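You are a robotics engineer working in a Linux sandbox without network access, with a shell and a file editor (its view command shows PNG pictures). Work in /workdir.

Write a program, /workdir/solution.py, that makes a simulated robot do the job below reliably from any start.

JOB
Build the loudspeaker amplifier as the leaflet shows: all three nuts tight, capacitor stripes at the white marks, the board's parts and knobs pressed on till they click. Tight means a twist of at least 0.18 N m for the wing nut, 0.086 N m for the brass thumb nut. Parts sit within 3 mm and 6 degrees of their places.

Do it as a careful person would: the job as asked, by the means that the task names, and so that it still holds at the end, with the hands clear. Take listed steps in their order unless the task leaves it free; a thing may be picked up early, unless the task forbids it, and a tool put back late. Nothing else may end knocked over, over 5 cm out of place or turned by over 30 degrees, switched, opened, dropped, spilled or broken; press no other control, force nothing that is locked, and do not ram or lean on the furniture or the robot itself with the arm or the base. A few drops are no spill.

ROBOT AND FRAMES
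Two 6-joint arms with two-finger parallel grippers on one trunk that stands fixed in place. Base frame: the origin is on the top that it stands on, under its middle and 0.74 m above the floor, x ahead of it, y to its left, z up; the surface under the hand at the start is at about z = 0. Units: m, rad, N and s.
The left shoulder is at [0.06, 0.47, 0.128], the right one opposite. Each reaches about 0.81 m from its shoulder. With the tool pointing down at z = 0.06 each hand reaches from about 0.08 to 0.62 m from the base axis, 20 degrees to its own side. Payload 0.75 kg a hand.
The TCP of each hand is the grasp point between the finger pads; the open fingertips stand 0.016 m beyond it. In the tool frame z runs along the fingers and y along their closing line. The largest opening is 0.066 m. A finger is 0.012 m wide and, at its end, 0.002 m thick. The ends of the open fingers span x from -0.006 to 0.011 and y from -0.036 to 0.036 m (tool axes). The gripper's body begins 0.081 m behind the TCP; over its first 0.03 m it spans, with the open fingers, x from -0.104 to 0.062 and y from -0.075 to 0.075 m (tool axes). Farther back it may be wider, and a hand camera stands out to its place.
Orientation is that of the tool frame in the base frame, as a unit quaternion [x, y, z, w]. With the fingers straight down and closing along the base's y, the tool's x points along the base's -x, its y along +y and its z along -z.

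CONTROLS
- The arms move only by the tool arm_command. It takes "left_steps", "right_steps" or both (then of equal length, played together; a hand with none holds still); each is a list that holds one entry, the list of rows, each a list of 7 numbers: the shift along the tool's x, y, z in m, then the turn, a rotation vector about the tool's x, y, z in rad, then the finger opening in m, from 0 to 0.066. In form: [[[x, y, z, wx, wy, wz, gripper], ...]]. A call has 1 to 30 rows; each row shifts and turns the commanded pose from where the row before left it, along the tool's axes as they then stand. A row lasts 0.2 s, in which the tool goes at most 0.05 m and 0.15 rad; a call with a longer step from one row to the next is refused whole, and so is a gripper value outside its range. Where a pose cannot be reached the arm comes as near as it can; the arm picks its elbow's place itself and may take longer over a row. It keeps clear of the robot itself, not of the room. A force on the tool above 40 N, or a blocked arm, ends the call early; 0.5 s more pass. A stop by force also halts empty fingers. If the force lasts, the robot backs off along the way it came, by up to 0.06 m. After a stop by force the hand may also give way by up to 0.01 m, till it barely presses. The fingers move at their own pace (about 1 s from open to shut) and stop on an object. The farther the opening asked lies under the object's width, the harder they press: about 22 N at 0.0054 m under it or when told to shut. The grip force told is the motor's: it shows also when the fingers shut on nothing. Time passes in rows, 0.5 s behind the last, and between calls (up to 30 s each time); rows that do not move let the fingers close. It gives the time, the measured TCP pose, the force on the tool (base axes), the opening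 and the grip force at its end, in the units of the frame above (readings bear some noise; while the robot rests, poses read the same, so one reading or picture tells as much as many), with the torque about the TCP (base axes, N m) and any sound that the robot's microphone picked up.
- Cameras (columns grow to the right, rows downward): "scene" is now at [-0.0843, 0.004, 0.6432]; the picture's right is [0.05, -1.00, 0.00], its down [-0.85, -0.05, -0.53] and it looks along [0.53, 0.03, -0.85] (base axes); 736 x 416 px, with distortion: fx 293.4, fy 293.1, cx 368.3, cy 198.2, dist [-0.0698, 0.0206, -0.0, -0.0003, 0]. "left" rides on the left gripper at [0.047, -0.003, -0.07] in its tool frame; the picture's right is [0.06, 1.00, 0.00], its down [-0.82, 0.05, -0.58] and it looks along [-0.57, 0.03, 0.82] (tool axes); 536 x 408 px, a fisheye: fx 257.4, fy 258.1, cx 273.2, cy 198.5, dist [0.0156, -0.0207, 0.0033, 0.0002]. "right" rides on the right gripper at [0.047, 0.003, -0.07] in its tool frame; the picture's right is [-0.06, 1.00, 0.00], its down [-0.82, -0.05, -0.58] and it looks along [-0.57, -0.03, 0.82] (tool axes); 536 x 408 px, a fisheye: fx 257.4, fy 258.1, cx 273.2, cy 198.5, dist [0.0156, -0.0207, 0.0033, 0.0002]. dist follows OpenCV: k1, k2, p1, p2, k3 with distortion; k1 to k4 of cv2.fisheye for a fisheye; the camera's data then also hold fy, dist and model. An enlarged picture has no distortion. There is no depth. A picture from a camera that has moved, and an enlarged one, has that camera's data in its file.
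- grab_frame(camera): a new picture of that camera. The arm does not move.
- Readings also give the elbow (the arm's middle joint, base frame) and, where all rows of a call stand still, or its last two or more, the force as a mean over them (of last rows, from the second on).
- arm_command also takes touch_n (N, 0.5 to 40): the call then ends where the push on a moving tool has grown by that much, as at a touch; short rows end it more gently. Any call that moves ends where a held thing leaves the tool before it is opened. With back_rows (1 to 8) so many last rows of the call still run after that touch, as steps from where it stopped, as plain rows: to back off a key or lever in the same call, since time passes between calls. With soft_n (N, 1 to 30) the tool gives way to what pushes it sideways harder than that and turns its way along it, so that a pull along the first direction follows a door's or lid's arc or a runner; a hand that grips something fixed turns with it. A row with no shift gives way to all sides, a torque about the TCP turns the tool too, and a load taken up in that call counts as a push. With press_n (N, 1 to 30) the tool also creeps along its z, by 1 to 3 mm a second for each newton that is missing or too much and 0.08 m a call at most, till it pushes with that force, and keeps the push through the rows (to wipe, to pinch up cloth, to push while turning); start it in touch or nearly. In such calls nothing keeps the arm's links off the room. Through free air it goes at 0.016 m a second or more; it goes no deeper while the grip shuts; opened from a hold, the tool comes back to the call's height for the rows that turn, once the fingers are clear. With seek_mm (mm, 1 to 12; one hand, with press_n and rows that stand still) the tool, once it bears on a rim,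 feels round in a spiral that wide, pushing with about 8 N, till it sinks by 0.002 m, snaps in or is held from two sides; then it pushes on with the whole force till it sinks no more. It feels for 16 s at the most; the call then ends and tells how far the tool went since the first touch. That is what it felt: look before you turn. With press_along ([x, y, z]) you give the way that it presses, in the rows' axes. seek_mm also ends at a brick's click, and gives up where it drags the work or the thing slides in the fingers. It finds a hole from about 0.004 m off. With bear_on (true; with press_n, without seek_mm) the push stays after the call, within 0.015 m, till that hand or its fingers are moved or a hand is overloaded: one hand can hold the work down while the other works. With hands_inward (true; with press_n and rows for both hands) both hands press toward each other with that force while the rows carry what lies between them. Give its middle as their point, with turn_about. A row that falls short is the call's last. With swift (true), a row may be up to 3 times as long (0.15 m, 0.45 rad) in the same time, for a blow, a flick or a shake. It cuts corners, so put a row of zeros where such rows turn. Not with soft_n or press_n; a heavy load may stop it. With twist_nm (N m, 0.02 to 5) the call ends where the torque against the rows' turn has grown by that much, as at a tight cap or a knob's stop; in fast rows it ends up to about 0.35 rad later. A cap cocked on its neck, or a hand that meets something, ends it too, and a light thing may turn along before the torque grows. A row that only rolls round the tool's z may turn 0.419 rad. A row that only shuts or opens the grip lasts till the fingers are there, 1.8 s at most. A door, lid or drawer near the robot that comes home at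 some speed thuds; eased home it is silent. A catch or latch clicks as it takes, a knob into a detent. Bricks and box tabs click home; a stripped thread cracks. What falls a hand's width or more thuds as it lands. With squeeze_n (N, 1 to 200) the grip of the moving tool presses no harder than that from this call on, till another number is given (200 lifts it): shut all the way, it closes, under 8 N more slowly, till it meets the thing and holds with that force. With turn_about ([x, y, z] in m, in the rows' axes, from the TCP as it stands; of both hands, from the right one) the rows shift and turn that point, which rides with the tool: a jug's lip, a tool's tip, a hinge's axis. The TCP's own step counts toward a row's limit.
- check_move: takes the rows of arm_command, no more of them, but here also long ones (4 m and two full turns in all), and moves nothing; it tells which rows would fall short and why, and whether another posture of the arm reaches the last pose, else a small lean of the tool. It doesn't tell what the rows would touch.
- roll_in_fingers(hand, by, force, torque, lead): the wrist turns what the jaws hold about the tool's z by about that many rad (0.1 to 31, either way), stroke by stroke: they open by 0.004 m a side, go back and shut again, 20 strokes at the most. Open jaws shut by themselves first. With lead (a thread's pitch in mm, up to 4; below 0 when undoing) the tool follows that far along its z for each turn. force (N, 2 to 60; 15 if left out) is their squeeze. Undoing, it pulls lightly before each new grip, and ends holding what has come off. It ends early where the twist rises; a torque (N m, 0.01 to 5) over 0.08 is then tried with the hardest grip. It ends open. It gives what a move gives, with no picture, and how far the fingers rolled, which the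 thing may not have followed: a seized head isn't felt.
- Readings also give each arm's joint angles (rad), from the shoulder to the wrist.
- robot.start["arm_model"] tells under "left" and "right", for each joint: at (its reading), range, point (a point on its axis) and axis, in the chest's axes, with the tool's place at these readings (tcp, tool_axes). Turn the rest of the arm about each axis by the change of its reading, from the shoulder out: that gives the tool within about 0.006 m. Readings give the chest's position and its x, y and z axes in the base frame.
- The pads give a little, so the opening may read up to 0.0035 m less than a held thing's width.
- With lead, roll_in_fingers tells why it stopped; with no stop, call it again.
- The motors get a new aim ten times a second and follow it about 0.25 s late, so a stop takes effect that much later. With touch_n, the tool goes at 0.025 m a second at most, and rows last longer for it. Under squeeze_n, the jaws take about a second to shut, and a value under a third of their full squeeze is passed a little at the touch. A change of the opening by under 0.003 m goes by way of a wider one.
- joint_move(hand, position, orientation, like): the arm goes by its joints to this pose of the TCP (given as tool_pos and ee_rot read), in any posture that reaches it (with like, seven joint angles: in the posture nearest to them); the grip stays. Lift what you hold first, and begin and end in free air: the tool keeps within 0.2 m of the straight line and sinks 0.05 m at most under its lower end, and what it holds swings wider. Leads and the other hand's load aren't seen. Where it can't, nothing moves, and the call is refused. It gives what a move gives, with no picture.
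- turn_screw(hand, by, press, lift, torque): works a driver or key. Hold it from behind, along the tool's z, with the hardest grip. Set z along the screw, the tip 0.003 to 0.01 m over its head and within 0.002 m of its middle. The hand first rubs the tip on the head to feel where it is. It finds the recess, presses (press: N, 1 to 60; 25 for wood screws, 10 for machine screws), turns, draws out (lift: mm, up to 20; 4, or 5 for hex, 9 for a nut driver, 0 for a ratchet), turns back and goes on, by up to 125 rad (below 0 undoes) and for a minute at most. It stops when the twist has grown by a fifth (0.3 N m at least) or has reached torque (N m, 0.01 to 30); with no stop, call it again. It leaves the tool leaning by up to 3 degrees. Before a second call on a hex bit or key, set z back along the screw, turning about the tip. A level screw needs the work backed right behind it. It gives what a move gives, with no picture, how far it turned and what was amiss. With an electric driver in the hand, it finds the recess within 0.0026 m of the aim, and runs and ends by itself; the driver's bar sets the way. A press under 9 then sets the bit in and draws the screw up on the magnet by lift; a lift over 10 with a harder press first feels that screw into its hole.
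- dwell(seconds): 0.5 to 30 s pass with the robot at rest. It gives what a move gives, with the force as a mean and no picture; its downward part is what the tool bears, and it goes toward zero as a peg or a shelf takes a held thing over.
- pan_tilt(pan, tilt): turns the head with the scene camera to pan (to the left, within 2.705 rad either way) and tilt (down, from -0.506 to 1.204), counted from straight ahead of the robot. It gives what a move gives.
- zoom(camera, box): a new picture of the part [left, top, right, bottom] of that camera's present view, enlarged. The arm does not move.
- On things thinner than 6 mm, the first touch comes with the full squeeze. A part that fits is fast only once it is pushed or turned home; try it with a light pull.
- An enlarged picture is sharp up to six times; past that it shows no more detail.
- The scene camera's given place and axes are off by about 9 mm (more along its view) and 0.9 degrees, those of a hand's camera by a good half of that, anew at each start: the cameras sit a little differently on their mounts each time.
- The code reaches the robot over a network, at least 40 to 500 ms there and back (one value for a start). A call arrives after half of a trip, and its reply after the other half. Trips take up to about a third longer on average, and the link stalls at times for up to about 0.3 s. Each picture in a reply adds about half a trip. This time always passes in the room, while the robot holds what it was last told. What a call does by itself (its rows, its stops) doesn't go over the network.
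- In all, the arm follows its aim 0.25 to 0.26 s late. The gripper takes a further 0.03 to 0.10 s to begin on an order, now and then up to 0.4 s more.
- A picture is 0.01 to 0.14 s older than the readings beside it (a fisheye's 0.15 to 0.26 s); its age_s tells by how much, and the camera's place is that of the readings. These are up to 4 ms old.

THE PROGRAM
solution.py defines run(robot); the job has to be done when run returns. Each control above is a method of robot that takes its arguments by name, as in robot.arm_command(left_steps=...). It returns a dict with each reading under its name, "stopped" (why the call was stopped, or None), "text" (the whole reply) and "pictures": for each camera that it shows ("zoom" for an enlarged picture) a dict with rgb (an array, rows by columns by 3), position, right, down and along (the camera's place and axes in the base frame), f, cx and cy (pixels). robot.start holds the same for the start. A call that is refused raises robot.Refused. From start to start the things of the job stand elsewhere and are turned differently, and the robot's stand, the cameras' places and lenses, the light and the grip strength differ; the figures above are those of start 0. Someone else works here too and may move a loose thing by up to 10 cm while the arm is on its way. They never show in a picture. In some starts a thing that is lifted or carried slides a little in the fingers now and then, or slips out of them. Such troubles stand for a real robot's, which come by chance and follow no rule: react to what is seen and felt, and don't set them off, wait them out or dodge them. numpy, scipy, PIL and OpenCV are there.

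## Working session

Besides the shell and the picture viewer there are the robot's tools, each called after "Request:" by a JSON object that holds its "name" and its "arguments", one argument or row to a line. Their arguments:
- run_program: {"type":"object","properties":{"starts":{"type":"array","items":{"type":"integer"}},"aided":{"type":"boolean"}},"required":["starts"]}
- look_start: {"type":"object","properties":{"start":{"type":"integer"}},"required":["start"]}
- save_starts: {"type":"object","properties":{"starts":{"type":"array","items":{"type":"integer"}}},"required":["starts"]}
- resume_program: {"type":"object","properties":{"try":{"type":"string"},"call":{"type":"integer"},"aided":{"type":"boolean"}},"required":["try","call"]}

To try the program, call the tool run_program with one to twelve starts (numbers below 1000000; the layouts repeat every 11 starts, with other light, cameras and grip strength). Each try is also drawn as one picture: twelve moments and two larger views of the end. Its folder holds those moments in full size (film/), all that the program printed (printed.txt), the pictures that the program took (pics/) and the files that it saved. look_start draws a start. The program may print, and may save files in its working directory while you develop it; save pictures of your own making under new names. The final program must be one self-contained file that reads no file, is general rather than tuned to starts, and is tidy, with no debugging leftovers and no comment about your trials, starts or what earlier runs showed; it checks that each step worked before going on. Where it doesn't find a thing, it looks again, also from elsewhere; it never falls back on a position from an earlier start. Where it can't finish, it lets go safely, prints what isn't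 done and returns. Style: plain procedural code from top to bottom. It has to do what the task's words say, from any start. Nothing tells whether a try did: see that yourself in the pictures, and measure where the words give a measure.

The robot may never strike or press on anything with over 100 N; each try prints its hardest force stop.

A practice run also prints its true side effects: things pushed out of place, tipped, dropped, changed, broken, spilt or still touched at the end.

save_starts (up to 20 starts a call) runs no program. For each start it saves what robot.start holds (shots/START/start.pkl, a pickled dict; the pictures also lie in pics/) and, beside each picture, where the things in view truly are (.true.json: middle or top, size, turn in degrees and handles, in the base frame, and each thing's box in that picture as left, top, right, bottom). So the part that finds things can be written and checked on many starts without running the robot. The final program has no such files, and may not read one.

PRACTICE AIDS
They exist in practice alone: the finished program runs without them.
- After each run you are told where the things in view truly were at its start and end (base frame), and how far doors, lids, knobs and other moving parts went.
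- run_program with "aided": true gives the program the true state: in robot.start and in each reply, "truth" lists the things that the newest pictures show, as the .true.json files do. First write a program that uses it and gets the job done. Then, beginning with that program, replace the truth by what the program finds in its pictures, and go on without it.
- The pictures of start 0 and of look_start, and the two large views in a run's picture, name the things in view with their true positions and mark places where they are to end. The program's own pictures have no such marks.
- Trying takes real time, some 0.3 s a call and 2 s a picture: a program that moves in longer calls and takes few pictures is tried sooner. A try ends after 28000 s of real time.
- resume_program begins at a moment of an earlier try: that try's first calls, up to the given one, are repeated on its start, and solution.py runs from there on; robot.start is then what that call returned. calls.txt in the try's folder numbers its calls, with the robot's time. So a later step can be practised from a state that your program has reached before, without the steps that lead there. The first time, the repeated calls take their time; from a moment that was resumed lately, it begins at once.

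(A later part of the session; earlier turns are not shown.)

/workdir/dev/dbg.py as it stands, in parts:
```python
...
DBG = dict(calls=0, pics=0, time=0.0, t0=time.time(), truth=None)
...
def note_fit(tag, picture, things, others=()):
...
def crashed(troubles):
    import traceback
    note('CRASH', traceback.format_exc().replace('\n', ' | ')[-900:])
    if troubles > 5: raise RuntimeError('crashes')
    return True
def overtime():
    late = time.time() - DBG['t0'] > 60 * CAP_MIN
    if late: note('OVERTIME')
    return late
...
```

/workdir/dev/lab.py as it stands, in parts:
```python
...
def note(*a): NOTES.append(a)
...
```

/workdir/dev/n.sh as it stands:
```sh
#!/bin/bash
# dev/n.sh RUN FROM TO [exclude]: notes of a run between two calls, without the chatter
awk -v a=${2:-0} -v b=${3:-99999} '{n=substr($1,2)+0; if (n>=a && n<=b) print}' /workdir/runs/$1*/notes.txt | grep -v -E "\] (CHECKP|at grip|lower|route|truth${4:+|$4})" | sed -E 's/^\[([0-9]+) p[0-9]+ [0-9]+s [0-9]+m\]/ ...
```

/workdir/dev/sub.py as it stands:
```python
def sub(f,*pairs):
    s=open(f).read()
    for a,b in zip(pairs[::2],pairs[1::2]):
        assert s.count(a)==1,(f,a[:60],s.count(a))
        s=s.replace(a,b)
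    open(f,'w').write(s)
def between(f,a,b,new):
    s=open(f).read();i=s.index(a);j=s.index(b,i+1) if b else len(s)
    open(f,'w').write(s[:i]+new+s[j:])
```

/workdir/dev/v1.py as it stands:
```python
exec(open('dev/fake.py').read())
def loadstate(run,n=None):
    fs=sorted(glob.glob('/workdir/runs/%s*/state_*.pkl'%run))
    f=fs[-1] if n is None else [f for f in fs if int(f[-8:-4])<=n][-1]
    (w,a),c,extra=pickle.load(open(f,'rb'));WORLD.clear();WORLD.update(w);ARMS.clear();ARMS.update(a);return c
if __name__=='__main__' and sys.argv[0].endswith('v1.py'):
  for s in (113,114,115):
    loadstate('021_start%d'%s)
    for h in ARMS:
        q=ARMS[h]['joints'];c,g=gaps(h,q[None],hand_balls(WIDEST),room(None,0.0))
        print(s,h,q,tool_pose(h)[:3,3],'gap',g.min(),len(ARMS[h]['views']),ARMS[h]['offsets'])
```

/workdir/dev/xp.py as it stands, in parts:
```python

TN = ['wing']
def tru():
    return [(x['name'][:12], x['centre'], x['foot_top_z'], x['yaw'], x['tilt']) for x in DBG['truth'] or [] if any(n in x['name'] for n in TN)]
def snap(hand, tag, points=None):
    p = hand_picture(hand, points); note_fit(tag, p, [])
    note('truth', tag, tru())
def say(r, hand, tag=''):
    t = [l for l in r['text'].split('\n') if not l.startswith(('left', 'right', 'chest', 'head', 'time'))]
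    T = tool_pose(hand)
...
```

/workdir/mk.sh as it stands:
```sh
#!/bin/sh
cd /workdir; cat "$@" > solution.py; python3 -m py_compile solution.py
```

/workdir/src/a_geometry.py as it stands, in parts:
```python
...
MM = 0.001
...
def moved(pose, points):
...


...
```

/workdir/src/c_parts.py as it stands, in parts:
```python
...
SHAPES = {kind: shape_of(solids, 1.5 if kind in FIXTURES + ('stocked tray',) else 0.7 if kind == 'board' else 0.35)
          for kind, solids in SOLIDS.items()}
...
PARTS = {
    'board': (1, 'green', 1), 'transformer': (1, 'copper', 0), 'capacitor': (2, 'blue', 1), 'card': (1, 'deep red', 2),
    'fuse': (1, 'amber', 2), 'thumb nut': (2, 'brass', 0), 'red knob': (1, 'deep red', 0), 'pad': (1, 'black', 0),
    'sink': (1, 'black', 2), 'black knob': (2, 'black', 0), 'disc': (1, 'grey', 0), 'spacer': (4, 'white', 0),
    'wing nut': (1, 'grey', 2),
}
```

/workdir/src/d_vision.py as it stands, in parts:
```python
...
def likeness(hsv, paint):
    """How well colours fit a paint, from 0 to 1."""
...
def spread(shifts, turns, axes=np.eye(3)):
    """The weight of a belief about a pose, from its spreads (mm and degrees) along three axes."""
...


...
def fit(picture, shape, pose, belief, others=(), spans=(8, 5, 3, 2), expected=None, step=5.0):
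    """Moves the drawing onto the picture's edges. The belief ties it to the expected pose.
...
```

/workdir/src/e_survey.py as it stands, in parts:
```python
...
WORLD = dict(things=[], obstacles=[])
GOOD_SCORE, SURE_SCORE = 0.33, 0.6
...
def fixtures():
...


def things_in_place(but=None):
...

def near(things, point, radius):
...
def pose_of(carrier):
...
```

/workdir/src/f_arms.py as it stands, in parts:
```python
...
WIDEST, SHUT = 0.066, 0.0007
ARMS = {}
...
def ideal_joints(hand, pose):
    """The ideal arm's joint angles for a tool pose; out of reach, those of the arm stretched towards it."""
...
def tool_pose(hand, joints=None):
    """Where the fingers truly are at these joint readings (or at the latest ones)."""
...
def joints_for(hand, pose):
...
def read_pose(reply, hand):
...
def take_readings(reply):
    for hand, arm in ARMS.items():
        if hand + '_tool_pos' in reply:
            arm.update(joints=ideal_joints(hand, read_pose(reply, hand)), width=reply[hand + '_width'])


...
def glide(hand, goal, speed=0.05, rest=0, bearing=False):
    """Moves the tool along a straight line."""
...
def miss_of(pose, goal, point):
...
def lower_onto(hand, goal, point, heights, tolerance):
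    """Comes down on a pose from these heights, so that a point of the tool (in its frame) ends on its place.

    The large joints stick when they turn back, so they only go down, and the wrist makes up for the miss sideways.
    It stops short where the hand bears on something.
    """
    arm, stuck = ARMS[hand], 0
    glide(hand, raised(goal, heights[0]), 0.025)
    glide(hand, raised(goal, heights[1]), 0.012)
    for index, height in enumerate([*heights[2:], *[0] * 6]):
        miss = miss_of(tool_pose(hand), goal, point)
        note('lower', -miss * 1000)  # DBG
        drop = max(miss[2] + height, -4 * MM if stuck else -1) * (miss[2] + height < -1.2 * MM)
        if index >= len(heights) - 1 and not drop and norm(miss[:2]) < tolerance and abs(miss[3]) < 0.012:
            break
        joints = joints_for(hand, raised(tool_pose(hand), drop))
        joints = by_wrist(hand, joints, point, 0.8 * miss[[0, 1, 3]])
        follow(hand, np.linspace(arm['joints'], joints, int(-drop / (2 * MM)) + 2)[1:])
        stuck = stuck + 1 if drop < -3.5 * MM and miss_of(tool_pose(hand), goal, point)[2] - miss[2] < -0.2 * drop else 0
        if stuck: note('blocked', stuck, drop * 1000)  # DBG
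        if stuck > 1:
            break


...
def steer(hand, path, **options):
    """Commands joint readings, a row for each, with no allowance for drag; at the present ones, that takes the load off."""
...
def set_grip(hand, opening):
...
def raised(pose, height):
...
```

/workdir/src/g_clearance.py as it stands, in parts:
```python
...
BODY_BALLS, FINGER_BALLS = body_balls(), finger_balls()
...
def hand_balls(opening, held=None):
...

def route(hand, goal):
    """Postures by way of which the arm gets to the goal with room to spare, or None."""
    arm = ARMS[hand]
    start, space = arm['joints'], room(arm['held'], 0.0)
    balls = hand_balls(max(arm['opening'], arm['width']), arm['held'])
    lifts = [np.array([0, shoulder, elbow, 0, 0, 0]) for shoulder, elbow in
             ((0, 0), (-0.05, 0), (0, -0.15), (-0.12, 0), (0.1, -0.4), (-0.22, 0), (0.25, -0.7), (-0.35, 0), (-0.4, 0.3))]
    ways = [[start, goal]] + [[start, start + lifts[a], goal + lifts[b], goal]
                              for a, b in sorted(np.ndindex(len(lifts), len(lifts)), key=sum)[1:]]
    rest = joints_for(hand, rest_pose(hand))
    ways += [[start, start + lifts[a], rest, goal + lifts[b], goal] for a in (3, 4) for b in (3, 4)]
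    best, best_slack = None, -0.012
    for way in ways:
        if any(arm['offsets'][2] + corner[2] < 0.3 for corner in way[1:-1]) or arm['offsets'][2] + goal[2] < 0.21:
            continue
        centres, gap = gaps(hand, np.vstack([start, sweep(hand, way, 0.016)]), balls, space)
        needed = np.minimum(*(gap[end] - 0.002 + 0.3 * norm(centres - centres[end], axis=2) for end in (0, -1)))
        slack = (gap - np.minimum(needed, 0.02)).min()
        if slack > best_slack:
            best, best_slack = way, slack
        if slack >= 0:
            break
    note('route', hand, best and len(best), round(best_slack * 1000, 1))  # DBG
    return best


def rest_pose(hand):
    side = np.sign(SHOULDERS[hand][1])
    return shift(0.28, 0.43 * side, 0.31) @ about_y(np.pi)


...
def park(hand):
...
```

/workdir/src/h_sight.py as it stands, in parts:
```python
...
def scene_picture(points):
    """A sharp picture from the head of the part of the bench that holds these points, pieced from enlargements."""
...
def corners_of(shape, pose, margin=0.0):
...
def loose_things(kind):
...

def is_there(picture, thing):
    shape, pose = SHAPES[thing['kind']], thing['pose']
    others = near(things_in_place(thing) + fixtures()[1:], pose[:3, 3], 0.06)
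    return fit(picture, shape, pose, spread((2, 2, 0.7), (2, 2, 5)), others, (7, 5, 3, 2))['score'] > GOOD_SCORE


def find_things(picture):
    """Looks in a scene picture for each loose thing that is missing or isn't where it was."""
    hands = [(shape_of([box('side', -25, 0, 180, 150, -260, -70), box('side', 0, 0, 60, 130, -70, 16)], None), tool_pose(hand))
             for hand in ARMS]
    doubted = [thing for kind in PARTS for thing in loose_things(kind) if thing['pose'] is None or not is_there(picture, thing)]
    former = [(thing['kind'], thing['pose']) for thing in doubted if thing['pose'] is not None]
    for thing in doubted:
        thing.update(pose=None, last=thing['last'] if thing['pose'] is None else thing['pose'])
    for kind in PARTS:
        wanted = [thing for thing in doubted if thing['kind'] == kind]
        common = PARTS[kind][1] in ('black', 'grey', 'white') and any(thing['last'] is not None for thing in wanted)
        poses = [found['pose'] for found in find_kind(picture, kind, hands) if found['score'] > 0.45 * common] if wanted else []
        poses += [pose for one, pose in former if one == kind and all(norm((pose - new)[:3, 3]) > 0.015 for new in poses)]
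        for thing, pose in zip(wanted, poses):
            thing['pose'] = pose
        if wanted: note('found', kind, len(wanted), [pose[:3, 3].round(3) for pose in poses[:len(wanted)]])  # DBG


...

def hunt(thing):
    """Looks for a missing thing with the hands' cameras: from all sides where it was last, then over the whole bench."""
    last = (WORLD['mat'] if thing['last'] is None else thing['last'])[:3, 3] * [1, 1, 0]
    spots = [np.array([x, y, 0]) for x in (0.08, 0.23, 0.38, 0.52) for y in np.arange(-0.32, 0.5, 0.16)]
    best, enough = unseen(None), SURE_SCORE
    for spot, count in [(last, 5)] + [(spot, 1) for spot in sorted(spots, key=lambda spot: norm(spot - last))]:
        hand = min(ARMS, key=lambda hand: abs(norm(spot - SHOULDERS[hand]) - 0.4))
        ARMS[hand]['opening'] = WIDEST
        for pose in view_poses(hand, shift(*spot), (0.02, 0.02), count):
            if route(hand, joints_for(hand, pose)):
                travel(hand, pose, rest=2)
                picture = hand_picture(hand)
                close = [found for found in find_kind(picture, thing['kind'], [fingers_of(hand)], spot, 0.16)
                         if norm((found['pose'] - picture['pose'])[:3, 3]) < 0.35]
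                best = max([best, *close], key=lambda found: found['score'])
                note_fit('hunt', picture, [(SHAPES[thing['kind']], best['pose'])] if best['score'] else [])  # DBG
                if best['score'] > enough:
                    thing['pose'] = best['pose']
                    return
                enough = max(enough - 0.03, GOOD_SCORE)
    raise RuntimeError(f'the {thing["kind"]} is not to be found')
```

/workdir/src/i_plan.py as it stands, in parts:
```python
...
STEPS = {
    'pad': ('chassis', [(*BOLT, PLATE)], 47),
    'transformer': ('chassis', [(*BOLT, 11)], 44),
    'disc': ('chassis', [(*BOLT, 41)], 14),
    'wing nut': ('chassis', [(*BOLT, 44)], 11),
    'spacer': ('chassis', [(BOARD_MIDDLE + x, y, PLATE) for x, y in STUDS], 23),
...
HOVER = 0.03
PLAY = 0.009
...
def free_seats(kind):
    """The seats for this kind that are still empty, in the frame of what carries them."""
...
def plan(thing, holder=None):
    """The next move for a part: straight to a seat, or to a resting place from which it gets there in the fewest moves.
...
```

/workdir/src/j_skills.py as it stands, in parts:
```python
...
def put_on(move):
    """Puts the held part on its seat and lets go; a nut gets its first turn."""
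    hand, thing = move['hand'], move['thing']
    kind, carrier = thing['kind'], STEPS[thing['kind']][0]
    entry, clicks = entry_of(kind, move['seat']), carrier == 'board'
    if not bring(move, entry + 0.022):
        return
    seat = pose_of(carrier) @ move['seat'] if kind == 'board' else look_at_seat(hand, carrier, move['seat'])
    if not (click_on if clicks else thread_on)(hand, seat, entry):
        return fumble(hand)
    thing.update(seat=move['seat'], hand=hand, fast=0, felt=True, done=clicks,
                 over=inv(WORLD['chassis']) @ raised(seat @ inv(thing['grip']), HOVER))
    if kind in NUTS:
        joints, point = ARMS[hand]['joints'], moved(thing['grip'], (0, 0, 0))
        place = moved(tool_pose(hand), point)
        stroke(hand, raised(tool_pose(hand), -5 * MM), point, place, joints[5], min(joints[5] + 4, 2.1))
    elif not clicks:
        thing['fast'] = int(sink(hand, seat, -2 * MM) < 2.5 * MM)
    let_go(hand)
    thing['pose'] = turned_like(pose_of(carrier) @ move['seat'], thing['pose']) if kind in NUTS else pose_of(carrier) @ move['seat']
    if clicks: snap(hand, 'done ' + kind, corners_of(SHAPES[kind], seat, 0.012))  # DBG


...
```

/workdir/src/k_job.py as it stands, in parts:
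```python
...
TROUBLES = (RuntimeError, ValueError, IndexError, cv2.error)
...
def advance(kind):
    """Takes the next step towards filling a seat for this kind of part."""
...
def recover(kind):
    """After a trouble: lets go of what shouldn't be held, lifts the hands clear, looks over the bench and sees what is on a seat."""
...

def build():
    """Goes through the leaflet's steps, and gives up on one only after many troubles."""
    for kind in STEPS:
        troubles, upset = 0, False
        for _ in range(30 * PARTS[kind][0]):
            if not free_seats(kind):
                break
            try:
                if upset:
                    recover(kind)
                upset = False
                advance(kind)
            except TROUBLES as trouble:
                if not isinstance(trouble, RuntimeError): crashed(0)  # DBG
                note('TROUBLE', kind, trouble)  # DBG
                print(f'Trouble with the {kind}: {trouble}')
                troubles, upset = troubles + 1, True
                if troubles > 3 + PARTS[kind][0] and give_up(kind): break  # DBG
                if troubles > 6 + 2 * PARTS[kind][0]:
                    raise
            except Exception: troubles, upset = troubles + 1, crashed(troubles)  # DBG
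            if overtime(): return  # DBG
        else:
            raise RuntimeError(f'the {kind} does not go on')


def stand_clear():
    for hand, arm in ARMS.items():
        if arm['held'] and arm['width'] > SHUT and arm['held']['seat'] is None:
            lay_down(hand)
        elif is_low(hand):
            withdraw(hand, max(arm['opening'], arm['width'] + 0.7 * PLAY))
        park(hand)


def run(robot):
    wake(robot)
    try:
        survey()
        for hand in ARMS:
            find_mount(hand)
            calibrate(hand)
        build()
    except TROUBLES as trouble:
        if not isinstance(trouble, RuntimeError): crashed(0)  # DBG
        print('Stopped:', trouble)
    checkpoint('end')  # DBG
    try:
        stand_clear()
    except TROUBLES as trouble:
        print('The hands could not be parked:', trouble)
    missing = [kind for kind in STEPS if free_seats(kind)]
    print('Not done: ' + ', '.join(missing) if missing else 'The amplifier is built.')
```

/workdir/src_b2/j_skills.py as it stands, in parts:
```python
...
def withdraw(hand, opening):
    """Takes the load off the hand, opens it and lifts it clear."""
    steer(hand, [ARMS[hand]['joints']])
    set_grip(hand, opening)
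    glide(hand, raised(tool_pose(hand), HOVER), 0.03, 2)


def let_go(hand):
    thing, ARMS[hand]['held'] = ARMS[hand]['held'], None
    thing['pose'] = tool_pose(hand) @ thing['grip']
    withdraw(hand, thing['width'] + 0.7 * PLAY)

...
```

```bash
cd /workdir && cat > /tmp/e1.py <<'EOF'
exec(open('dev/sub.py').read())
sub('src/j_skills.py','''    """Takes the load off the hand, opens it and lifts it clear."""
    steer(hand, [ARMS[hand]['joints']])
    set_grip(hand, opening)
    glide(hand, raised(tool_pose(hand), HOVER), 0.03, 2)
''','''    """Takes the load off the hand, opens it and lifts it clear."""
    goal = raised(tool_pose(hand), HOVER)
    steer(hand, [ARMS[hand]['joints']])
    set_grip(hand, opening)
    for _ in range(3):
        glide(hand, goal, 0.03, 2)
        note('withdrawn', (tool_pose(hand) - goal)[:3, 3] * 1000)  # DBG
        if tool_pose(hand)[2, 3] > goal[2, 3] - 5 * MM:
            break
''',
"""fast=0, felt=True, done=clicks,""","""fast=0, felt=True, done=clicks, likeness=0.25,""")
sub('src/g_clearance.py','''    balls = hand_balls(max(arm['opening'], arm['width']), arm['held'])
    lifts''','''    balls = hand_balls(max(arm['opening'], arm['width']), arm['held'])
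    if not arm['held'] and abs(arm['opening'] - arm['width']) > 3 * MM:
        balls = np.vstack([balls, hand_balls(max(min(arm['opening'], arm['width']), 0))[len(BODY_BALLS):]])
    lifts''')
sub('src/f_arms.py','''            arm.update(joints=ideal_joints(hand, read_pose(reply, hand)), width=reply[hand + '_width'])
''','''            arm.update(joints=ideal_joints(hand, read_pose(reply, hand)), width=reply[hand + '_width'],
                       support=reply[hand + '_ft_force'][2])
''','''        stuck = stuck + 1 if drop < -3.5 * MM and miss_of(tool_pose(hand), goal, point)[2] - miss[2] < -0.2 * drop else 0
        if stuck: note('blocked', stuck, drop * 1000)  # DBG
        if stuck > 1:
''','''        behind = drop < 0 and miss_of(tool_pose(hand), goal, point)[2] - miss[2] < -0.2 * drop
        stuck = stuck + 1 if behind and drop < -3.5 * MM else 0
        if stuck or arm['support'] > (9 if behind else 16): note('blocked', stuck, drop * 1000, arm['support'])  # DBG
        if stuck > 1 or arm['support'] > (9 if behind else 16):
''')
sub('src/h_sight.py','''def is_there(picture, thing):
    shape, pose = SHAPES[thing['kind']], thing['pose']
    others = near(things_in_place(thing) + fixtures()[1:], pose[:3, 3], 0.06)
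    return fit(picture, shape, pose, spread((2, 2, 0.7), (2, 2, 5)), others, (7, 5, 3, 2))['score'] > GOOD_SCORE
''','''def likeness(picture, thing):
    """How well a scene picture shows a thing where it is thought to be."""
    shape, pose = SHAPES[thing['kind']], thing['pose']
    others = near(things_in_place(thing) + fixtures()[1:], pose[:3, 3], 0.06)
    return fit(picture, shape, pose, spread((2, 2, 0.7), (2, 2, 5)), others, (7, 5, 3, 2))['score']
''','''if thing['pose'] is None or not is_there(picture, thing)]''','''if thing['pose'] is None or likeness(picture, thing) < GOOD_SCORE]''',
'''def hunt(thing):''','''def inspect_board():
    """Looks from the head at the parts that were pressed on. One that it doesn't make out is no longer counted done."""
    for hand in ARMS:
        park(hand)
    shape, pose = SHAPES['board'], pose_of('board')
    picture = scene_picture(corners_of(shape, pose, 0.02))
    others = [one for one in things_in_place() if one[0] is not shape]
    found = fit(picture, shape, pose, spread((3, 3, 0.3), (0.1, 0.1, 1)), others, (12, 8, 5, 3, 2))
    picture['pose'] = pose @ inv(found['pose']) @ picture['pose']
    for thing in WORLD['things']:
        if thing['done'] and STEPS[thing['kind']][0] == 'board':
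            score = likeness(picture, thing)
            note('inspect', thing['kind'], score, 'DOUBT' * bool(score < thing['likeness']))  # DBG
            if score < thing['likeness']:
                thing.update(done=False, felt=False, likeness=score / 2)
    note_fit('inspect', picture, [(shape, pose)], others)  # DBG


def hunt(thing):''')
between('src/k_job.py','def build():','def stand_clear():','''def unfinished():
    return [kind for kind in STEPS if free_seats(kind)]


def build():
    """Goes through the leaflet's steps, back to one whose part has come off, and gives up on one only after many troubles."""
    steps, troubles, upset = [], [], False
    while unfinished():
        kind = unfinished()[0]
        steps.append(kind)
        if steps.count(kind) > 30 * PARTS[kind][0] or troubles.count(kind) > 6 + 2 * PARTS[kind][0]:
            raise RuntimeError(f'the {kind} does not go on')
        try:
            if upset:
                recover(kind)
            upset = False
            if free_seats(kind):
                advance(kind)
            if STEPS[kind][0] == 'board' and not free_seats(kind):
                inspect_board()
        except TROUBLES as trouble:
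            if not isinstance(trouble, RuntimeError): crashed(0)  # DBG
            note('TROUBLE', kind, trouble)  # DBG
            print(f'Trouble with the {kind}: {trouble}')
            troubles.append(kind)
            upset = True
        except Exception: upset = crashed(troubles.count(kind)); troubles.append(kind)  # DBG
        if overtime(): return  # DBG


''')
sub('src/k_job.py','''    missing = [kind for kind in STEPS if free_seats(kind)]
    print('Not done: ' + ', '.join(missing) if missing else 'The amplifier is built.')''','''    print('Not done: ' + ', '.join(unfinished()) if unfinished() else 'The amplifier is built.')''')
EOF
python3 /tmp/e1.py && python3 dev/strip.py /tmp/f.py; python3 - <<'EOF'
import pickle
keys=set()
with open('/workdir/runs/025_start155/log.pkl','rb') as f:
    seen={}
    while True:
        try:e=pickle.load(f)
        except EOFError:break
        if e['what']=='call':
            r=e['reply'];k=(e['control'],tuple(sorted(x for x in r if x.endswith(('tool_pos','ft_force')))))
            seen[k]=seen.get(k,0)+1
print(seen)
EOF
```

```text
undefined []
unused []
2304 lines; longest 160
{('arm_command', ('left_ft_force', 'left_tool_pos', 'right_ft_force', 'right_tool_pos')): 794, ('pan_tilt', ('left_ft_force', 'left_tool_pos', 'right_ft_force', 'right_tool_pos')): 1, ('grab_frame', ()): 1, ('zoom', ()): 205}
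```

```bash
cd /workdir && grep -n "ft_force" dev/fake.py | head -3; cat > dev/w7.py <<'EOF'
import sys
sys.argv=['x']+sys.argv[1:]
exec(open('dev/v1.py').read())
def readlog(d):
    with open(d+'/log.pkl','rb') as f:
        while True:
            try: yield pickle.load(f)
            except EOFError: return
park=lambda hand:None
note_fit=lambda *a,**k:None
for d in sorted(glob.glob('/workdir/runs/02[45]_start*')):
    if not glob.glob(d+'/fits/*_scene.jpg'): continue
    loadstate(d.split('/')[-1])
    for e in readlog(d):
        if e['what']=='scene':
            w,a=e['state'];WORLD.update(w)
            done=[t for t in WORLD['things'] if t['done'] and STEPS[t['kind']][0]=='board']
            if not done: continue
            for t in done: t['likeness']=0.25
            pic=dict(e['picture'],rgb=cv2.imread(d+'/fits/%04d_scene.jpg'%e['n'])[:,:,::-1].copy())
            for k in list(pic):
                if k not in('rgb','f','centre','pose','gain'): del pic[k]
            p0=pic['pose'].copy();before=[round(likeness(pic,t),2) for t in done]
            scene_picture=lambda points:pic
            out=[];note=lambda *a:out.append('%s %.2f%s'%(a[1][:4],a[2],a[3]))
            inspect_board()
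            b=pose_of('board')[:3,3]
            print(d[-3:],e['n'],((moved(pic['pose']@inv(p0),b)-b)*1000).round(1),' '.join(out),'|',before)
EOF
python3 dev/w7.py 2>&1 | cut -c1-190
```

```text
Traceback (most recent call last):
  File "/workdir/dev/w7.py", line 23, in <module>
    p0=pic['pose'].copy();before=[round(likeness(pic,t),2) for t in done]
                                        ~~~~~~~~^^^^^^^
  File "/workdir/src/h_sight.py", line 230, in likeness
    return fit(picture, shape, pose, spread((2, 2, 0.7), (2, 2, 5)), others, (7, 5, 3, 2))['score']
           ~~~^^^^^^^^^^^^^^^^^^^^^^^^^^^^^^^^^^^^^^^^^^^^^^^^^^^^^^^^^^^^^^^^^^^^^^^^^^^^
  File "/workdir/src/d_vision.py", line 160, in fit
    offset, merit = match_edges(picture, edges, span)
                    ~~~~~~~~~~~^^^^^^^^^^^^^^^^^^^^^^
  File "/workdir/src/d_vision.py", line 116, in match_edges
    inner, outer = (likeness(hsv, edges[side][:, None]) for side in ('inner', 'outer'))
    ^^^^^^^^^^^^
  File "/workdir/src/d_vision.py", line 116, in <genexpr>
    inner, outer = (likeness(hsv, edges[side][:, None]) for side in ('inner', 'outer'))
                    ~~~~~~~~^^^^^^^^^^^^^^^^^^^^^^^^^^^
  File "/workdir/src/h_sight.py", line 228, in likeness
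    shape, pose = SHAPES[thing['kind']], thing['pose']
                         ~~~~~^^^^^^^^
IndexError: only integers, slices (`:`), ellipsis (`...`), numpy.newaxis (`None`) and integer or boolean arrays are valid indices
```

```bash
cd /workdir && sed -i "s/likeness(picture, thing)/scene_score(picture, thing)/g; s/thing\['likeness'\]/thing['least']/g; s/likeness=score/least=score/" src/h_sight.py && sed -i "s/likeness=0.25/least=0.25/" src/j_skills.py && sed -i "s/t\['likeness'\]/t['least']/; s/likeness(pic,t)/scene_score(pic,t)/" dev/w7.py && cat >> dev/strip.py <<'EOF'
import collections, ast as _ast, sys as _sys
_t=_ast.parse(open(_sys.argv[1] if len(_sys.argv)>1 else 'final.py').read())
print('twice', [n for n,c in collections.Counter(x.name for x in _t.body if isinstance(x,_ast.FunctionDef)).items() if c>1])
EOF
python3 dev/strip.py /tmp/f.py; python3 dev/w7.py 2>&1 | cut -c1-190
```

```text
undefined []
unused []
2304 lines; longest 160
twice []
135 1080 [-0.2 -0.  -0.4] capa 0.54 capa 0.38 | [0.54, 0.39]
136 766 [-0.  -0.2 -0.3] capa 0.45 capa 0.43 | [0.45, 0.42]
136 858 [-0.2 -0.1 -0.2] capa 0.49 capa 0.44 card 0.53 sink 0.74 | [0.49, 0.44, 0.55, 0.72]
137 1501 [-0.3 -0.7 -0.2] capa 0.38 capa 0.52 sink 0.64 | [0.38, 0.5, 0.68]
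137 1530 [ 0.1 -0.4 -0.2] capa 0.38 capa 0.52 sink 0.65 | [0.38, 0.51, 0.66]
137 1575 [ 0.1 -0.4 -0.2] capa 0.38 capa 0.52 sink 0.71 | [0.39, 0.52, 0.65]
137 1678 [ 0.1 -0.4 -0.2] capa 0.39 capa 0.53 sink 0.69 | [0.38, 0.53, 0.64]
137 1780 [ 0.1 -0.4 -0.2] capa 0.37 capa 0.52 sink 0.65 | [0.37, 0.51, 0.66]
137 1812 [ 0.1 -0.4 -0.2] capa 0.37 capa 0.51 sink 0.65 | [0.37, 0.5, 0.65]
137 1843 [ 0.1 -0.4 -0.2] capa 0.38 capa 0.51 sink 0.66 | [0.37, 0.52, 0.64]
138 924 [-0.  -0.5 -0.3] capa 0.47 capa 0.50 card 0.67 sink 0.76 | [0.47, 0.5, 0.66, 0.77]
139 928 [-0.3  0.  -0.3] capa 0.52 capa 0.41 | [0.51, 0.4]
139 1098 [-0.3 -0.2 -0.2] capa 0.52 capa 0.40 card 0.66 fuse 0.74 sink 0.59 | [0.53, 0.41, 0.64, 0.74, 0.58]
139 1159 [-0.8 -0.1 -0.2] capa 0.52 capa 0.40 card 0.74 fuse 0.76 red  0.75 sink 0.61 | [0.52, 0.39, 0.74, 0.75, 0.76, 0.61]
140 914 [-0.2 -0.1 -0.3] capa 0.36 | [0.35]
140 994 [-0.2 -0.4 -0.3] capa 0.42 capa 0.44 | [0.41, 0.43]
140 1052 [-0.5  0.3 -0.3] capa 0.41 capa 0.43 sink 0.71 | [0.41, 0.42, 0.71]
140 1130 [-0.4  0.  -0.3] capa 0.41 capa 0.43 card 0.58 sink 0.69 | [0.42, 0.44, 0.58, 0.69]
140 1330 [ 0.1 -0.2 -0.2] capa 0.39 capa 0.45 card 0.66 fuse 0.72 red  0.75 sink 0.61 blac 0.74 | [0.4, 0.41, 0.67, 0.72, 0.74, 0.73, 0.73]
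141 783 [ 0.6  0.3 -0.4] capa 0.39 capa 0.47 sink 0.64 | [0.38, 0.47, 0.62]
141 844 [ 0.7  0.2 -0.4] capa 0.39 capa 0.48 card 0.75 sink 0.63 | [0.39, 0.48, 0.76, 0.61]
141 1006 [ 0.4 -0.2 -0.4] capa 0.37 capa 0.51 card 0.75 fuse 0.74 sink 0.65 | [0.37, 0.51, 0.75, 0.74, 0.64]
141 1035 [ 0.1  0.6 -0.4] capa 0.36 capa 0.51 card 0.74 fuse 0.75 sink 0.64 | [0.37, 0.51, 0.73, 0.75, 0.64]
141 1055 [ 0.   0.6 -0.4] capa 0.36 capa 0.50 card 0.74 fuse 0.74 sink 0.65 | [0.36, 0.5, 0.74, 0.74, 0.64]
141 1075 [ 0.2  0.6 -0.4] capa 0.37 capa 0.50 card 0.76 fuse 0.75 sink 0.64 | [0.37, 0.5, 0.75, 0.75, 0.63]
141 1095 [ 0.2  0.6 -0.4] capa 0.37 capa 0.51 card 0.74 fuse 0.77 sink 0.64 | [0.37, 0.5, 0.75, 0.77, 0.64]
142 858 [-1.5 -0.1 -0.2] capa 0.48 capa 0.39 sink 0.63 | [0.48, 0.38, 0.68]
142 1032 [-1.6 -0.4 -0.2] capa 0.49 capa 0.39 card 0.71 fuse 0.78 red  0.79 sink 0.59 | [0.49, 0.38, 0.69, 0.77, 0.77, 0.62]
143 1111 [-0.3 -0.2 -0.2] capa 0.46 capa 0.53 card 0.62 sink 0.78 | [0.46, 0.53, 0.6, 0.8]
143 1169 [-0.3 -0.2 -0.2] capa 0.46 capa 0.53 card 0.61 fuse 0.70 sink 0.78 | [0.46, 0.52, 0.62, 0.69, 0.78]
144 947 [-0.2 -0.2 -0.3] capa 0.38 capa 0.46 sink 0.47 | [0.39, 0.47, 0.48]
144 1082 [-0.3 -0.4 -0.3] capa 0.38 capa 0.48 card 0.74 fuse 0.78 sink 0.48 | [0.37, 0.47, 0.74, 0.79, 0.5]
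145 854 [-0.5 -0.  -0.3] capa 0.52 capa 0.43 | [0.52, 0.43]
145 941 [-0.6 -0.3 -0.3] capa 0.52 capa 0.43 card 0.50 sink 0.69 | [0.51, 0.44, 0.5, 0.72]
154 1007 [-0.3  0.  -0.1] capa 0.43 capa 0.46 | [0.43, 0.46]
154 1027 [-0.5  0.3 -0.1] capa 0.44 capa 0.48 | [0.44, 0.48]
154 1054 [-0.5  0.3 -0.1] capa 0.45 capa 0.47 | [0.45, 0.46]
154 1101 [-0.5  0.3 -0.1] capa 0.43 capa 0.49 | [0.43, 0.49]
154 1141 [-0.5  0.3 -0.1] capa 0.44 capa 0.47 | [0.44, 0.51]
155 804 [ 0.3  0.3 -0.3] capa 0.51 capa 0.37 sink 0.03DOUBT | [0.51, 0.37, 0.03]
165 1043 [ 0.3  0.  -0.2] capa 0.52 capa 0.54 sink 0.68 | [0.52, 0.54, 0.67]
```

```bash
cd /workdir && grep -n "TROUBLE\|FUMBLE\|NOT FAST\|REPLAN" runs/025_start*/notes.txt | sed 's/runs.025_start//; s/.notes.txt//' | cut -c1-110
```

```text
133:96:[79 p45 160s 7m] REPLAN [-11.61  -8.37  12.02  15.48 -26.57  -0.07]
133:305:[308 p83 590s 20m] REPLAN [  55.46   82.38   18.52 2371.79   70.9    29.35]
133:370:[363 p97 669s 22m] TROUBLE spacer the spacer is not where it was
133:402:[410 p121 733s 24m] FUMBLE
133:416:[421 p123 744s 24m] FUMBLE
133:492:[490 p137 844s 26m] FUMBLE
133:609:[642 p151 1137s 40m] FUMBLE
133:732:[801 p170 1459s 54m] FUMBLE
146:363:[361 p89 648s 20m] FUMBLE
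146:464:[452 p109 774s 24m] FUMBLE
146:478:[463 p111 785s 24m] FUMBLE
146:491:[473 p113 796s 24m] FUMBLE
146:504:[483 p115 806s 25m] FUMBLE
146:688:[737 p137 1316s 48m] REPLAN [  3.72  -1.77  -5.83 -23.49  31.02 -97.99]
146:720:[765 p144 1362s 50m] FUMBLE
146:828:[862 p165 1534s 56m] FUMBLE
147:188:[166 p65 295s 10m] REPLAN [ 55.41  12.58   0.07  -7.47 -10.47 -17.36]
147:375:[385 p93 713s 22m] FUMBLE
147:483:[484 p113 864s 26m] FUMBLE
148:108:[96 p48 212s 8m] TROUBLE pad stopped in row 6 (left hand): the held thing left the tool; the commanded
148:393:[420 p114 788s 25m] REPLAN [-17.97  -1.96  -0.   -17.24  11.61  -0.28]
148:431:[452 p121 838s 26m] NOT FAST spacer
148:439:[457 p123 851s 26m] REPLAN [    0.74     1.34    -7.03 -1523.82   456.65     0.31]
148:555:[559 p146 1021s 30m] FUMBLE
148:570:[569 p148 1033s 30m] FUMBLE
148:601:[598 p154 1078s 31m] FUMBLE
148:614:[608 p156 1089s 32m] FUMBLE
148:628:[618 p158 1101s 32m] FUMBLE
148:660:[647 p164 1146s 34m] FUMBLE
148:676:[657 p166 1158s 34m] FUMBLE
148:707:[686 p172 1203s 35m] FUMBLE
149:363:[373 p89 696s 22m] TROUBLE spacer stopped in row 1 (right hand): the force on the tool passed its limi
149:451:[471 p125 834s 25m] FUMBLE
151:308:[327 p77 612s 20m] FUMBLE
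151:321:[337 p79 623s 21m] FUMBLE
151:477:[475 p112 824s 26m] FUMBLE
151:492:[485 p114 835s 26m] FUMBLE
151:525:[515 p121 876s 27m] FUMBLE
151:538:[525 p123 887s 27m] FUMBLE
151:1260:[1388 p198 2468s 88m] FUMBLE
152:781:[846 p154 1610s 55m] FUMBLE
153:377:[386 p93 709s 23m] REPLAN [ 1.59 76.16  0.03 10.61 -9.16  0.08]
153:814:[879 p162 1614s 59m] FUMBLE
155:539:[580 p120 1064s 36m] FUMBLE
155:708:[780 p145 1459s 53m] TROUBLE card the fingers do not get round the card
156:421:[420 p100 745s 23m] FUMBLE
156:746:[805 p137 1452s 53m] FUMBLE
165:143:[123 p53 231s 8m] FUMBLE
165:219:[190 p67 327s 11m] FUMBLE
165:469:[467 p107 847s 26m] TROUBLE board stopped in row 14 (left hand): the held thing left the tool; the com
165:526:[534 p137 936s 28m] FUMBLE
165:539:[544 p139 948s 29m] FUMBLE
165:652:[690 p153 1251s 42m] FUMBLE
165:892:[963 p192 1796s 63m] FUMBLE
165:942:[1009 p203 1874s 66m] FUMBLE
```

```bash
cd /workdir && grep "CHECKPOINT\|SEATED\|\] turn " runs/025_start151/notes.txt | awk '{n=substr($1,2)+0; if(n>530 && n<1300) print}' | cut -c1-150 | head -60; cat runs/025_start151/printed.txt
```

```text
[542 p125 911s 29m] CHECKPOINT advance thumb nut
[544 p127 911s 29m] SEATED thumb nut 0.273 3.98 0.277 0.467 0 []
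[552 p127 930s 29m] turn -2.61 1.59 w 14.9 twist -0.0522 h 3.98 [ 1.   -0.43  1.04] None
[556 p127 947s 30m] turn -2.61 1.6 w 15 twist -0.0226 h 3.51 [ 0.59 -0.18 -0.33] None
[560 p127 964s 31m] turn -2.61 1.59 w 14.8 twist 0.0122 h 3.04 [ 0.61 -0.67 -1.08] None
[564 p127 982s 32m] turn -2.61 1.6 w 14.8 twist -0.0238 h 2.57 [-0.71 -0.69 -0.58] None
[568 p127 997s 33m] turn -2.61 1.59 w 14.8 twist -0.00459 h 2.1 [ 0.56 -0.93 -0.43] None
[572 p127 1013s 34m] turn -2.61 1.6 w 14.8 twist 0.00185 h 1.64 [ 0.37 -0.92  0.79] None
[576 p127 1029s 35m] turn -2.61 1.59 w 14.9 twist -0.0016 h 1.17 [ 0.08 -1.32  0.56] None
[580 p127 1046s 36m] turn -2.61 1.59 w 14.6 twist 0.0534 h 0.698 [-0.24 -1.22  0.15] None
[584 p127 1067s 37m] turn -2.61 1.58 w 15.2 twist 0.169 h 0.23 [-2.01 -0.48  0.1 ] None
[600 p127 1100s 38m] turn -2.61 1.59 w 14.8 twist 0.167 h -0.236 [-1.32 -0.67  0.58] None
[615 p127 1122s 39m] turn -2.61 -2.52 w 15.7 twist -0.0473 h -0.704 [ 0.92 -0.26  0.5 ] stopped in row 3 (right hand): the torque grew by the amount a
[626 p127 1143s 40m] turn -2.61 1.57 w 14.9 twist 0.0933 h -0.713 [ 3.59 -0.83 -0.05] None
[631 p127 1157s 40m] turn -2.61 -1.54 w 14.9 twist -0.0789 h -1.18 [-3.83  2.54 -2.18] stopped in row 10 (right hand): the torque grew by the amount a
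[651 p127 1190s 42m] turn -2.61 1.58 w 14.9 twist 0.0877 h -1.3 [ 0.13  0.36 -1.6 ] None
[659 p127 1208s 42m] turn -2.61 -1.44 w 15.1 twist -0.00742 h -1.76 [-0.02  2.1  -0.41] stopped in row 10 (right hand): the torque grew by the amount 
[677 p127 1238s 44m] turn -2.61 1.3 w 15 twist -0.11 h -1.89 [-2.47  0.68 -2.01] stopped in row 29 (right hand): the torque grew by the amount asked; 
[694 p127 1267s 45m] turn -2.61 -0.887 w 13.9 twist -0.171 h -2.33 [-3.95  5.62  0.08] stopped in row 14 (right hand): the torque grew by the amount a
[715 p127 1290s 46m] turn -2.61 -1.92 w 14.9 twist -0.0828 h -2.52 [7.47 0.22 0.46] stopped in row 7 (right hand): the torque grew by the amount asked
[733 p127 1312s 47m] turn -2.61 -1.77 w 15.1 twist -0.0482 h -2.6 [-0.14  0.48 -0.51] stopped in row 7 (right hand): the torque grew by the amount ask
[748 p127 1332s 48m] turn -2.61 -1.37 w 14.9 twist -0.056 h -2.69 [-0.16  0.73 -0.76] stopped in row 11 (right hand): the torque grew by the amount as
[769 p127 1354s 49m] turn -2.61 -1.8 w 14.8 twist -0.051 h -2.83 [-1.6   1.81 -2.27] stopped in row 7 (right hand): the torque grew by the amount aske
[788 p127 1379s 50m] turn -2.61 -1.28 w 13.1 twist -0.208 h -2.92 [-7.89  4.56 -2.61] stopped in row 11 (right hand): the torque grew by the amount as
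[800 p127 1395s 51m] turn -2.61 -1.76 w 15.1 twist -0.0786 h -3.07 [ 3.22 -0.5  -1.15] stopped in row 8 (right hand): the torque grew by the amount as
[824 p127 1425s 52m] turn -2.61 -0.736 w 13.7 twist -0.0113 h -3.16 [-2.84  4.61 -0.32] stopped in row 15 (right hand): the torque grew by the amount 
[832 p127 1434s 52m] CHECKPOINT advance thumb nut
[834 p129 1434s 52m] SEATED thumb nut 0.447 -0.115 0.234 0.391 0 []
[844 p129 1456s 53m] turn -2.61 1.58 w 15.1 twist 0.0864 h 0 [1.26 0.12 0.02] None
[850 p129 1480s 54m] turn -2.61 1.58 w 15.1 twist 0.145 h -0.467 [-1.08  0.57 -0.83] None
[860 p129 1498s 54m] turn -2.61 -1.73 w 15.1 twist -0.039 h -0.933 [ 0.44  1.12 -0.46] stopped in row 7 (right hand): the torque grew by the amount as
[876 p129 1526s 55m] turn -2.61 1.58 w 15.3 twist 0.0177 h -1.03 [ 3.05 -0.34 -0.36] None
[884 p129 1543s 56m] turn -2.61 -1.7 w 13.6 twist -0.0181 h -1.5 [-10.62   2.41  -1.55] stopped in row 8 (right hand): the torque grew by the amount a
[897 p129 1560s 56m] turn -2.61 -1.65 w 14.9 twist -0.0221 h -1.6 [ 2.16  0.81 -0.53] stopped in row 9 (right hand): the torque grew by the amount ask
[915 p129 1591s 58m] turn -2.61 1.57 w 15 twist 0.175 h -1.7 [-0.25  0.77 -1.84] None
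[934 p129 1627s 59m] turn -2.61 1.58 w 15.1 twist 0.143 h -2.17 [0.91 0.58 0.76] None
[951 p129 1653s 60m] turn -2.61 -1.62 w 15.1 twist -0.0722 h -2.64 [-0.62  1.79  1.64] stopped in row 9 (right hand): the torque grew by the amount as
[966 p129 1680s 61m] turn -2.61 1.58 w 15.1 twist 0.105 h -2.75 [-0.14  0.51 -1.02] None
[995 p129 1725s 63m] turn -2.61 1.5 w 14.8 twist -0.136 h -3.21 [-1.71  0.91  0.06] stopped in row 30 (right hand): the torque grew by the amount aske
[1022 p129 1753s 65m] CHECKPOINT advance thumb nut
[1024 p131 1753s 65m] SEATED thumb nut 0.555 -0.504 0.115 0.439 1 []
[1024 p131 1753s 65m] CHECKPOINT advance thumb nut
[1048 p136 1798s 66m] CHECKPOINT advance thumb nut
[1050 p138 1798s 66m] SEATED thumb nut 0.212 3.81 0.618 0.36 0 []
[1058 p138 1818s 67m] turn -2.51 1.69 w 14.7 twist 0.0261 h 3.81 [ 0.5  -0.29  0.28] None
[1062 p138 1835s 67m] turn -2.51 1.69 w 14.9 twist 0.0525 h 3.34 [ 0.37 -0.14 -0.29] None
[1066 p138 1852s 68m] turn -2.51 1.69 w 14.5 twist -0.00831 h 2.88 [-0.33 -0.69 -0.07] None
[1070 p138 1872s 68m] turn -2.51 1.69 w 15 twist 0.0445 h 2.41 [0.62 0.34 0.41] None
[1074 p138 1890s 69m] turn -2.51 1.68 w 14.9 twist 0.0565 h 1.94 [0.99 0.08 0.03] None
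[1078 p138 1907s 70m] turn -2.51 1.68 w 14.4 twist 0.0357 h 1.47 [ 0.28 -0.66 -0.13] None
[1082 p138 1925s 71m] turn -2.51 1.68 w 14.9 twist 0.00784 h 1.01 [ 1.1  -0.04  0.74] None
[1086 p138 1942s 72m] turn -2.51 1.67 w 14.8 twist 0.057 h 0.54 [ 0.12 -0.98  0.52] None
[1090 p138 1954s 72m] turn -2.51 -1.95 w 15 twist -0.097 h 0.0737 [-0.06 -1.48  0.9 ] stopped in row 5 (left hand): the torque grew by the amount aske
[1110 p138 1976s 73m] turn -2.51 -1.79 w 14.9 twist -0.116 h 0.0109 [ 1.06 -0.26 -1.25] stopped in row 7 (left hand): the torque grew by the amount as
[1129 p138 1996s 74m] CHECKPOINT advance thumb nut
[1131 p140 1996s 74m] SEATED thumb nut 0.35 0.147 0.149 0.349 1 []
[1131 p140 1996s 74m] CHECKPOINT advance capacitor
[1160 p145 2060s 76m] CHECKPOINT advance capacitor
[1179 p149 2096s 77m] CHECKPOINT advance capacitor
[1200 p153 2137s 78m] CHECKPOINT advance capacitor
The wing nut resists a twist of 0.29 N m.
The thumb nut resists a twist of 0.21 N m.
The thumb nut resists a twist of 0.20 N m.
The thumb nut resists a twist of 0.25 N m.
The thumb nut resists a twist of 0.17 N m.
The thumb nut resists a twist of 0.19 N m.
The thumb nut resists a twist of 0.15 N m.
The thumb nut resists a twist of 0.12 N m.
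The amplifier is built.
```

```bash
cd /workdir && W=140 dev/n.sh 025_start148 420 470 "lower|route" | head -50
```

```text
420 find spacer 5 [0.0, 0.5, 0.0, 0.0, 0.0, 0.0, 0.0, 0.02, 0.01, 0.07]
420 second look 0.0189 [(0.5, array([-27., -4., -0., -9., 8., -425.]))]
420 REPLAN [-17.97 -1.96 -0. -17.24 11.61 -0.28]
420 MOVE spacer right 0.0194 seat [0.15 0.09 0.01] lean 5 w 0.012 None
422 look spacer 0.234 1 [0.91 -0.98 -0.22 -2.14 -24.25 -40.64]
423 find spacer 1 [0.53, 0.0]
423 second look 0.455 [(0.53, array([-1., 0., 0., 38., 33., -1029.]))]
428 shut 10.8 12 [-0.97 0.98 -1.22 4.83 0.55 -3.05]
430 in hand spacer still 0.174 [-0.13 0. -0.15] CHOSEN
430 in hand spacer slid 0.185 [-0.31 0.3 1. ] 
432 in hand spacer still 0.235 [-0.05 0.02 0.88] CHOSEN
432 in hand spacer slid 0.231 [-0.02 0.02 3.39] 
433 seat chassis 0.883 0.883 179 [-0.03 0.21 -0.37 -0.21 1.02 0.93]
437 blocked 1 -4.7
442 blocked 1 -3.59
442 offered [0.45 2.21 25.09 24.22 2.89 1.03]
443 sink 17.1 16.1
444 sink 12.1 13.5
444 sunk [1.59 0.32 12.09]
445 sink 0.996 3.09
446 sink 0.805 -2
451 seat chassis 0.821 0.821 139 [-0.73 -3.86 -0.63 -0.19 0.26 16.96]
452 look spacer 0.179 0.824 [2.93 7.36 -0.03 -19.43 55.41 -10.19]
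452 SEATED spacer 0.179 13.7 1.09 0.446 1 []
452 NOT FAST spacer
452 MOVE spacer left 1.74e-05 seat [0.15 0.09 0.01] lean 0 w 0.012 None
456 look spacer 0.147 1 [1.01 8.51 0.3 25.01 -131.96 -0.01]
457 find spacer 1 [0.6]
457 second look 0.267 [(0.6, array([-0., -7., -7., -1232., -1180., -1656.]))]
457 REPLAN [0.74 1.34 -7.03 -1523.82 456.65 0.31]
457 MOVE spacer right 0.155 seat [0.28 0.09 0.01] lean 10 w 0.012 None
460 look spacer 0.633 1 [0.03 0.63 0.26 28.44 -0.46 -52.5 ]
465 shut 11 12 [1.69 0.07 -0.94 -2.96 -0.57 -1.24]
467 in hand spacer still 0.413 [-0.18 -0.06 2.99] CHOSEN
467 in hand spacer slid 0.411 [0.01 -0.4 3.65] 
469 in hand spacer still 0.371 [0.11 -0.11 2.46] CHOSEN
469 in hand spacer slid 0.379 [0.18 -0.23 3.35] 
470 seat chassis 0.826 0.826 290 [-0.32 -0.6 0.07 -0.34 0.76 0.49]
```

```bash
cd /workdir && cat > dev/fib.py <<'EOF'

# ---- practice of the inspection: false beliefs in the program's own notes (never part of the final file)
_dice = np.random.default_rng()
_advance, _inspect = advance, inspect_board
def advance(kind):
    known = [t for t in loose_things(kind) if t['pose'] is not None]
    idle = not any(a['held'] for a in ARMS.values()) and all(t['done'] or t['seat'] is None for t in WORLD['things'])
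    if STEPS[kind][0] == 'board' and idle and len(known) == 1 and len(free_seats(kind)) == 1 and not DBG.get('fibbed') and _dice.random() < 0.07:
        thing = known[0]; move = plan(thing)
        if move.get('seat') is not None:
            DBG['fibbed'] = True; note('FIB', kind)
            thing.update(seat=move['seat'], hand=move['hand'], fast=0, felt=True, done=True, least=0.25, last=thing['pose'], pose=move['goal'],
                         over=inv(WORLD['chassis']) @ raised(move['goal'] @ move['hold'], HOVER))
            return
    _advance(kind)
def inspect_board():
    done = [t for t in WORLD['things'] if t['done'] and STEPS[t['kind']][0] == 'board']
    if _dice.random() < 0.1:
        t = done[_dice.integers(len(done))]; t['least'] = 0.99; note('FALSE ALARM', t['kind'])
    _inspect()
CAP_MIN = 115
EOF
./mk.sh src/*.py dev/dbg.py dev/xp.py dev/fib.py && rm -rf src_b5 && cp -r src src_b5
sed -n 1,40p dev/fake.py | cut -c1-200; df -h /workdir | tail -1; free -m | head -2
```

```text
exec(open('dev/lab.py').read())
def note_call(*a): pass
def note_picture(*a): pass
def note_fit(*a): pass
def checkpoint(*a): pass
def ideal_arms():
    for hand in SHOULDERS:
        m=frame(np.array([[0.06*(1 if hand=='left' else -1),1,0],[-0.82,0.05*(1 if hand=='left' else -1),-0.58],[-0.57,0.03*(1 if hand=='left' else -1),0.82]]).T,(0.047,0,-0.07));u,_,v=np.linalg.svd(m
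        ARMS[hand]={'mount':m,'told mount':m,'base':np.eye(4),'offsets':np.zeros(6),'tool':np.eye(4),'way':np.zeros(6),'opening':WIDEST,'width':WIDEST,'held':None,'views':[]}
        ARMS[hand]['joints']=joints_for(hand,rest_pose(hand))
def layouts(S=range(22,33)):
    for s in S:
        WORLD.clear();WORLD.update(pickle.load(open('dev/world_%d.pkl'%s,'rb')));ideal_arms();[t.setdefault('tries',0) for t in WORLD['things']];yield s
def readlog(run):
    d=sorted(glob.glob('/workdir/runs/%s*'%run))[-1];L=[]
    with open(d+'/log.pkl','rb') as f:
        while True:
            try: L.append(pickle.load(f))
            except EOFError: break
    files=sorted(f for f in glob.glob(d+'/pics/*.png') if not f.split('/')[-1].startswith('000'))
    files=sorted(files,key=lambda f:int(f.split('/')[-1].split('_')[0]));files=files[-max([e.get('pic',0) for e in L]+[1]):]
    for e in L:
        if e['what']=='picture': e['file']=files[e['pic']-1]
    return L
def usepic(e,run=None):
    w,a=e['state'];WORLD.update(w);ARMS.clear();ARMS.update(a)
    return dict(e['picture'],rgb=cv2.imread(e['file'])[:,:,::-1].copy())
/dev/vda        252G  4.4G   77G   6% /
               total        used        free      shared  buff/cache   available
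Mem:            3984         353        3313          13         553        3631
```

```bash
cd /workdir && cat > dev/w8.py <<'EOF'
import sys,time
sys.argv=['x']+sys.argv[1:]
exec(open('dev/v1.py').read())
src=open('src_b4/g_clearance.py').read();i=src.index('def route(');j=src.index('def rest_pose')
exec(src[i:j].replace('def route(','def route_old('))
n=d=0
for run in sys.argv[1:]:
  for f in sorted(glob.glob('/workdir/runs/025_start%s/state_*.pkl'%run)):
    loadstate('025_start'+run,int(f[-8:-4]))
    if not unfinished() or any(a['held'] for a in ARMS.values()) or any(t['seat'] is not None and not t['done'] for t in WORLD['things']): continue
    kind=unfinished()[0];known=[t for t in loose_things(kind) if t['pose'] is not None]
    if not known: continue
    note=lambda *a:None
    move=plan(known[0])
    if np.isinf(move['cost']): continue
    h=move['hand'];ARMS[h]['opening']=min(move['width']+2*PLAY,WIDEST);g=joints_for(h,raised(move['start']@move['hold'],HOVER))
    out=[];note=lambda *a:out.append(a[2:])
    a,b=route_old(h,g),route(h,g);n+=1
    if (a is None)!=(b is None) or a and (len(a)!=len(b) or abs(np.array(a)-np.array(b)).max()>1e-6): d+=1;print(run,f[-8:-4],kind,out)
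print(n,d)
EOF
(python3 dev/w8.py 155 146 147 > /tmp/a.txt 2>&1 &  python3 dev/w8.py 150 152 165 > /tmp/b.txt 2>&1; wait); cut -c1-150 /tmp/a.txt /tmp/b.txt
```

```text
146 0785 sink [(4, np.float64(0.5)), (4, np.float64(0.2))]
74 1
150 0698 capacitor [(4, np.float64(0.9)), (4, np.float64(2.0))]
74 1
```

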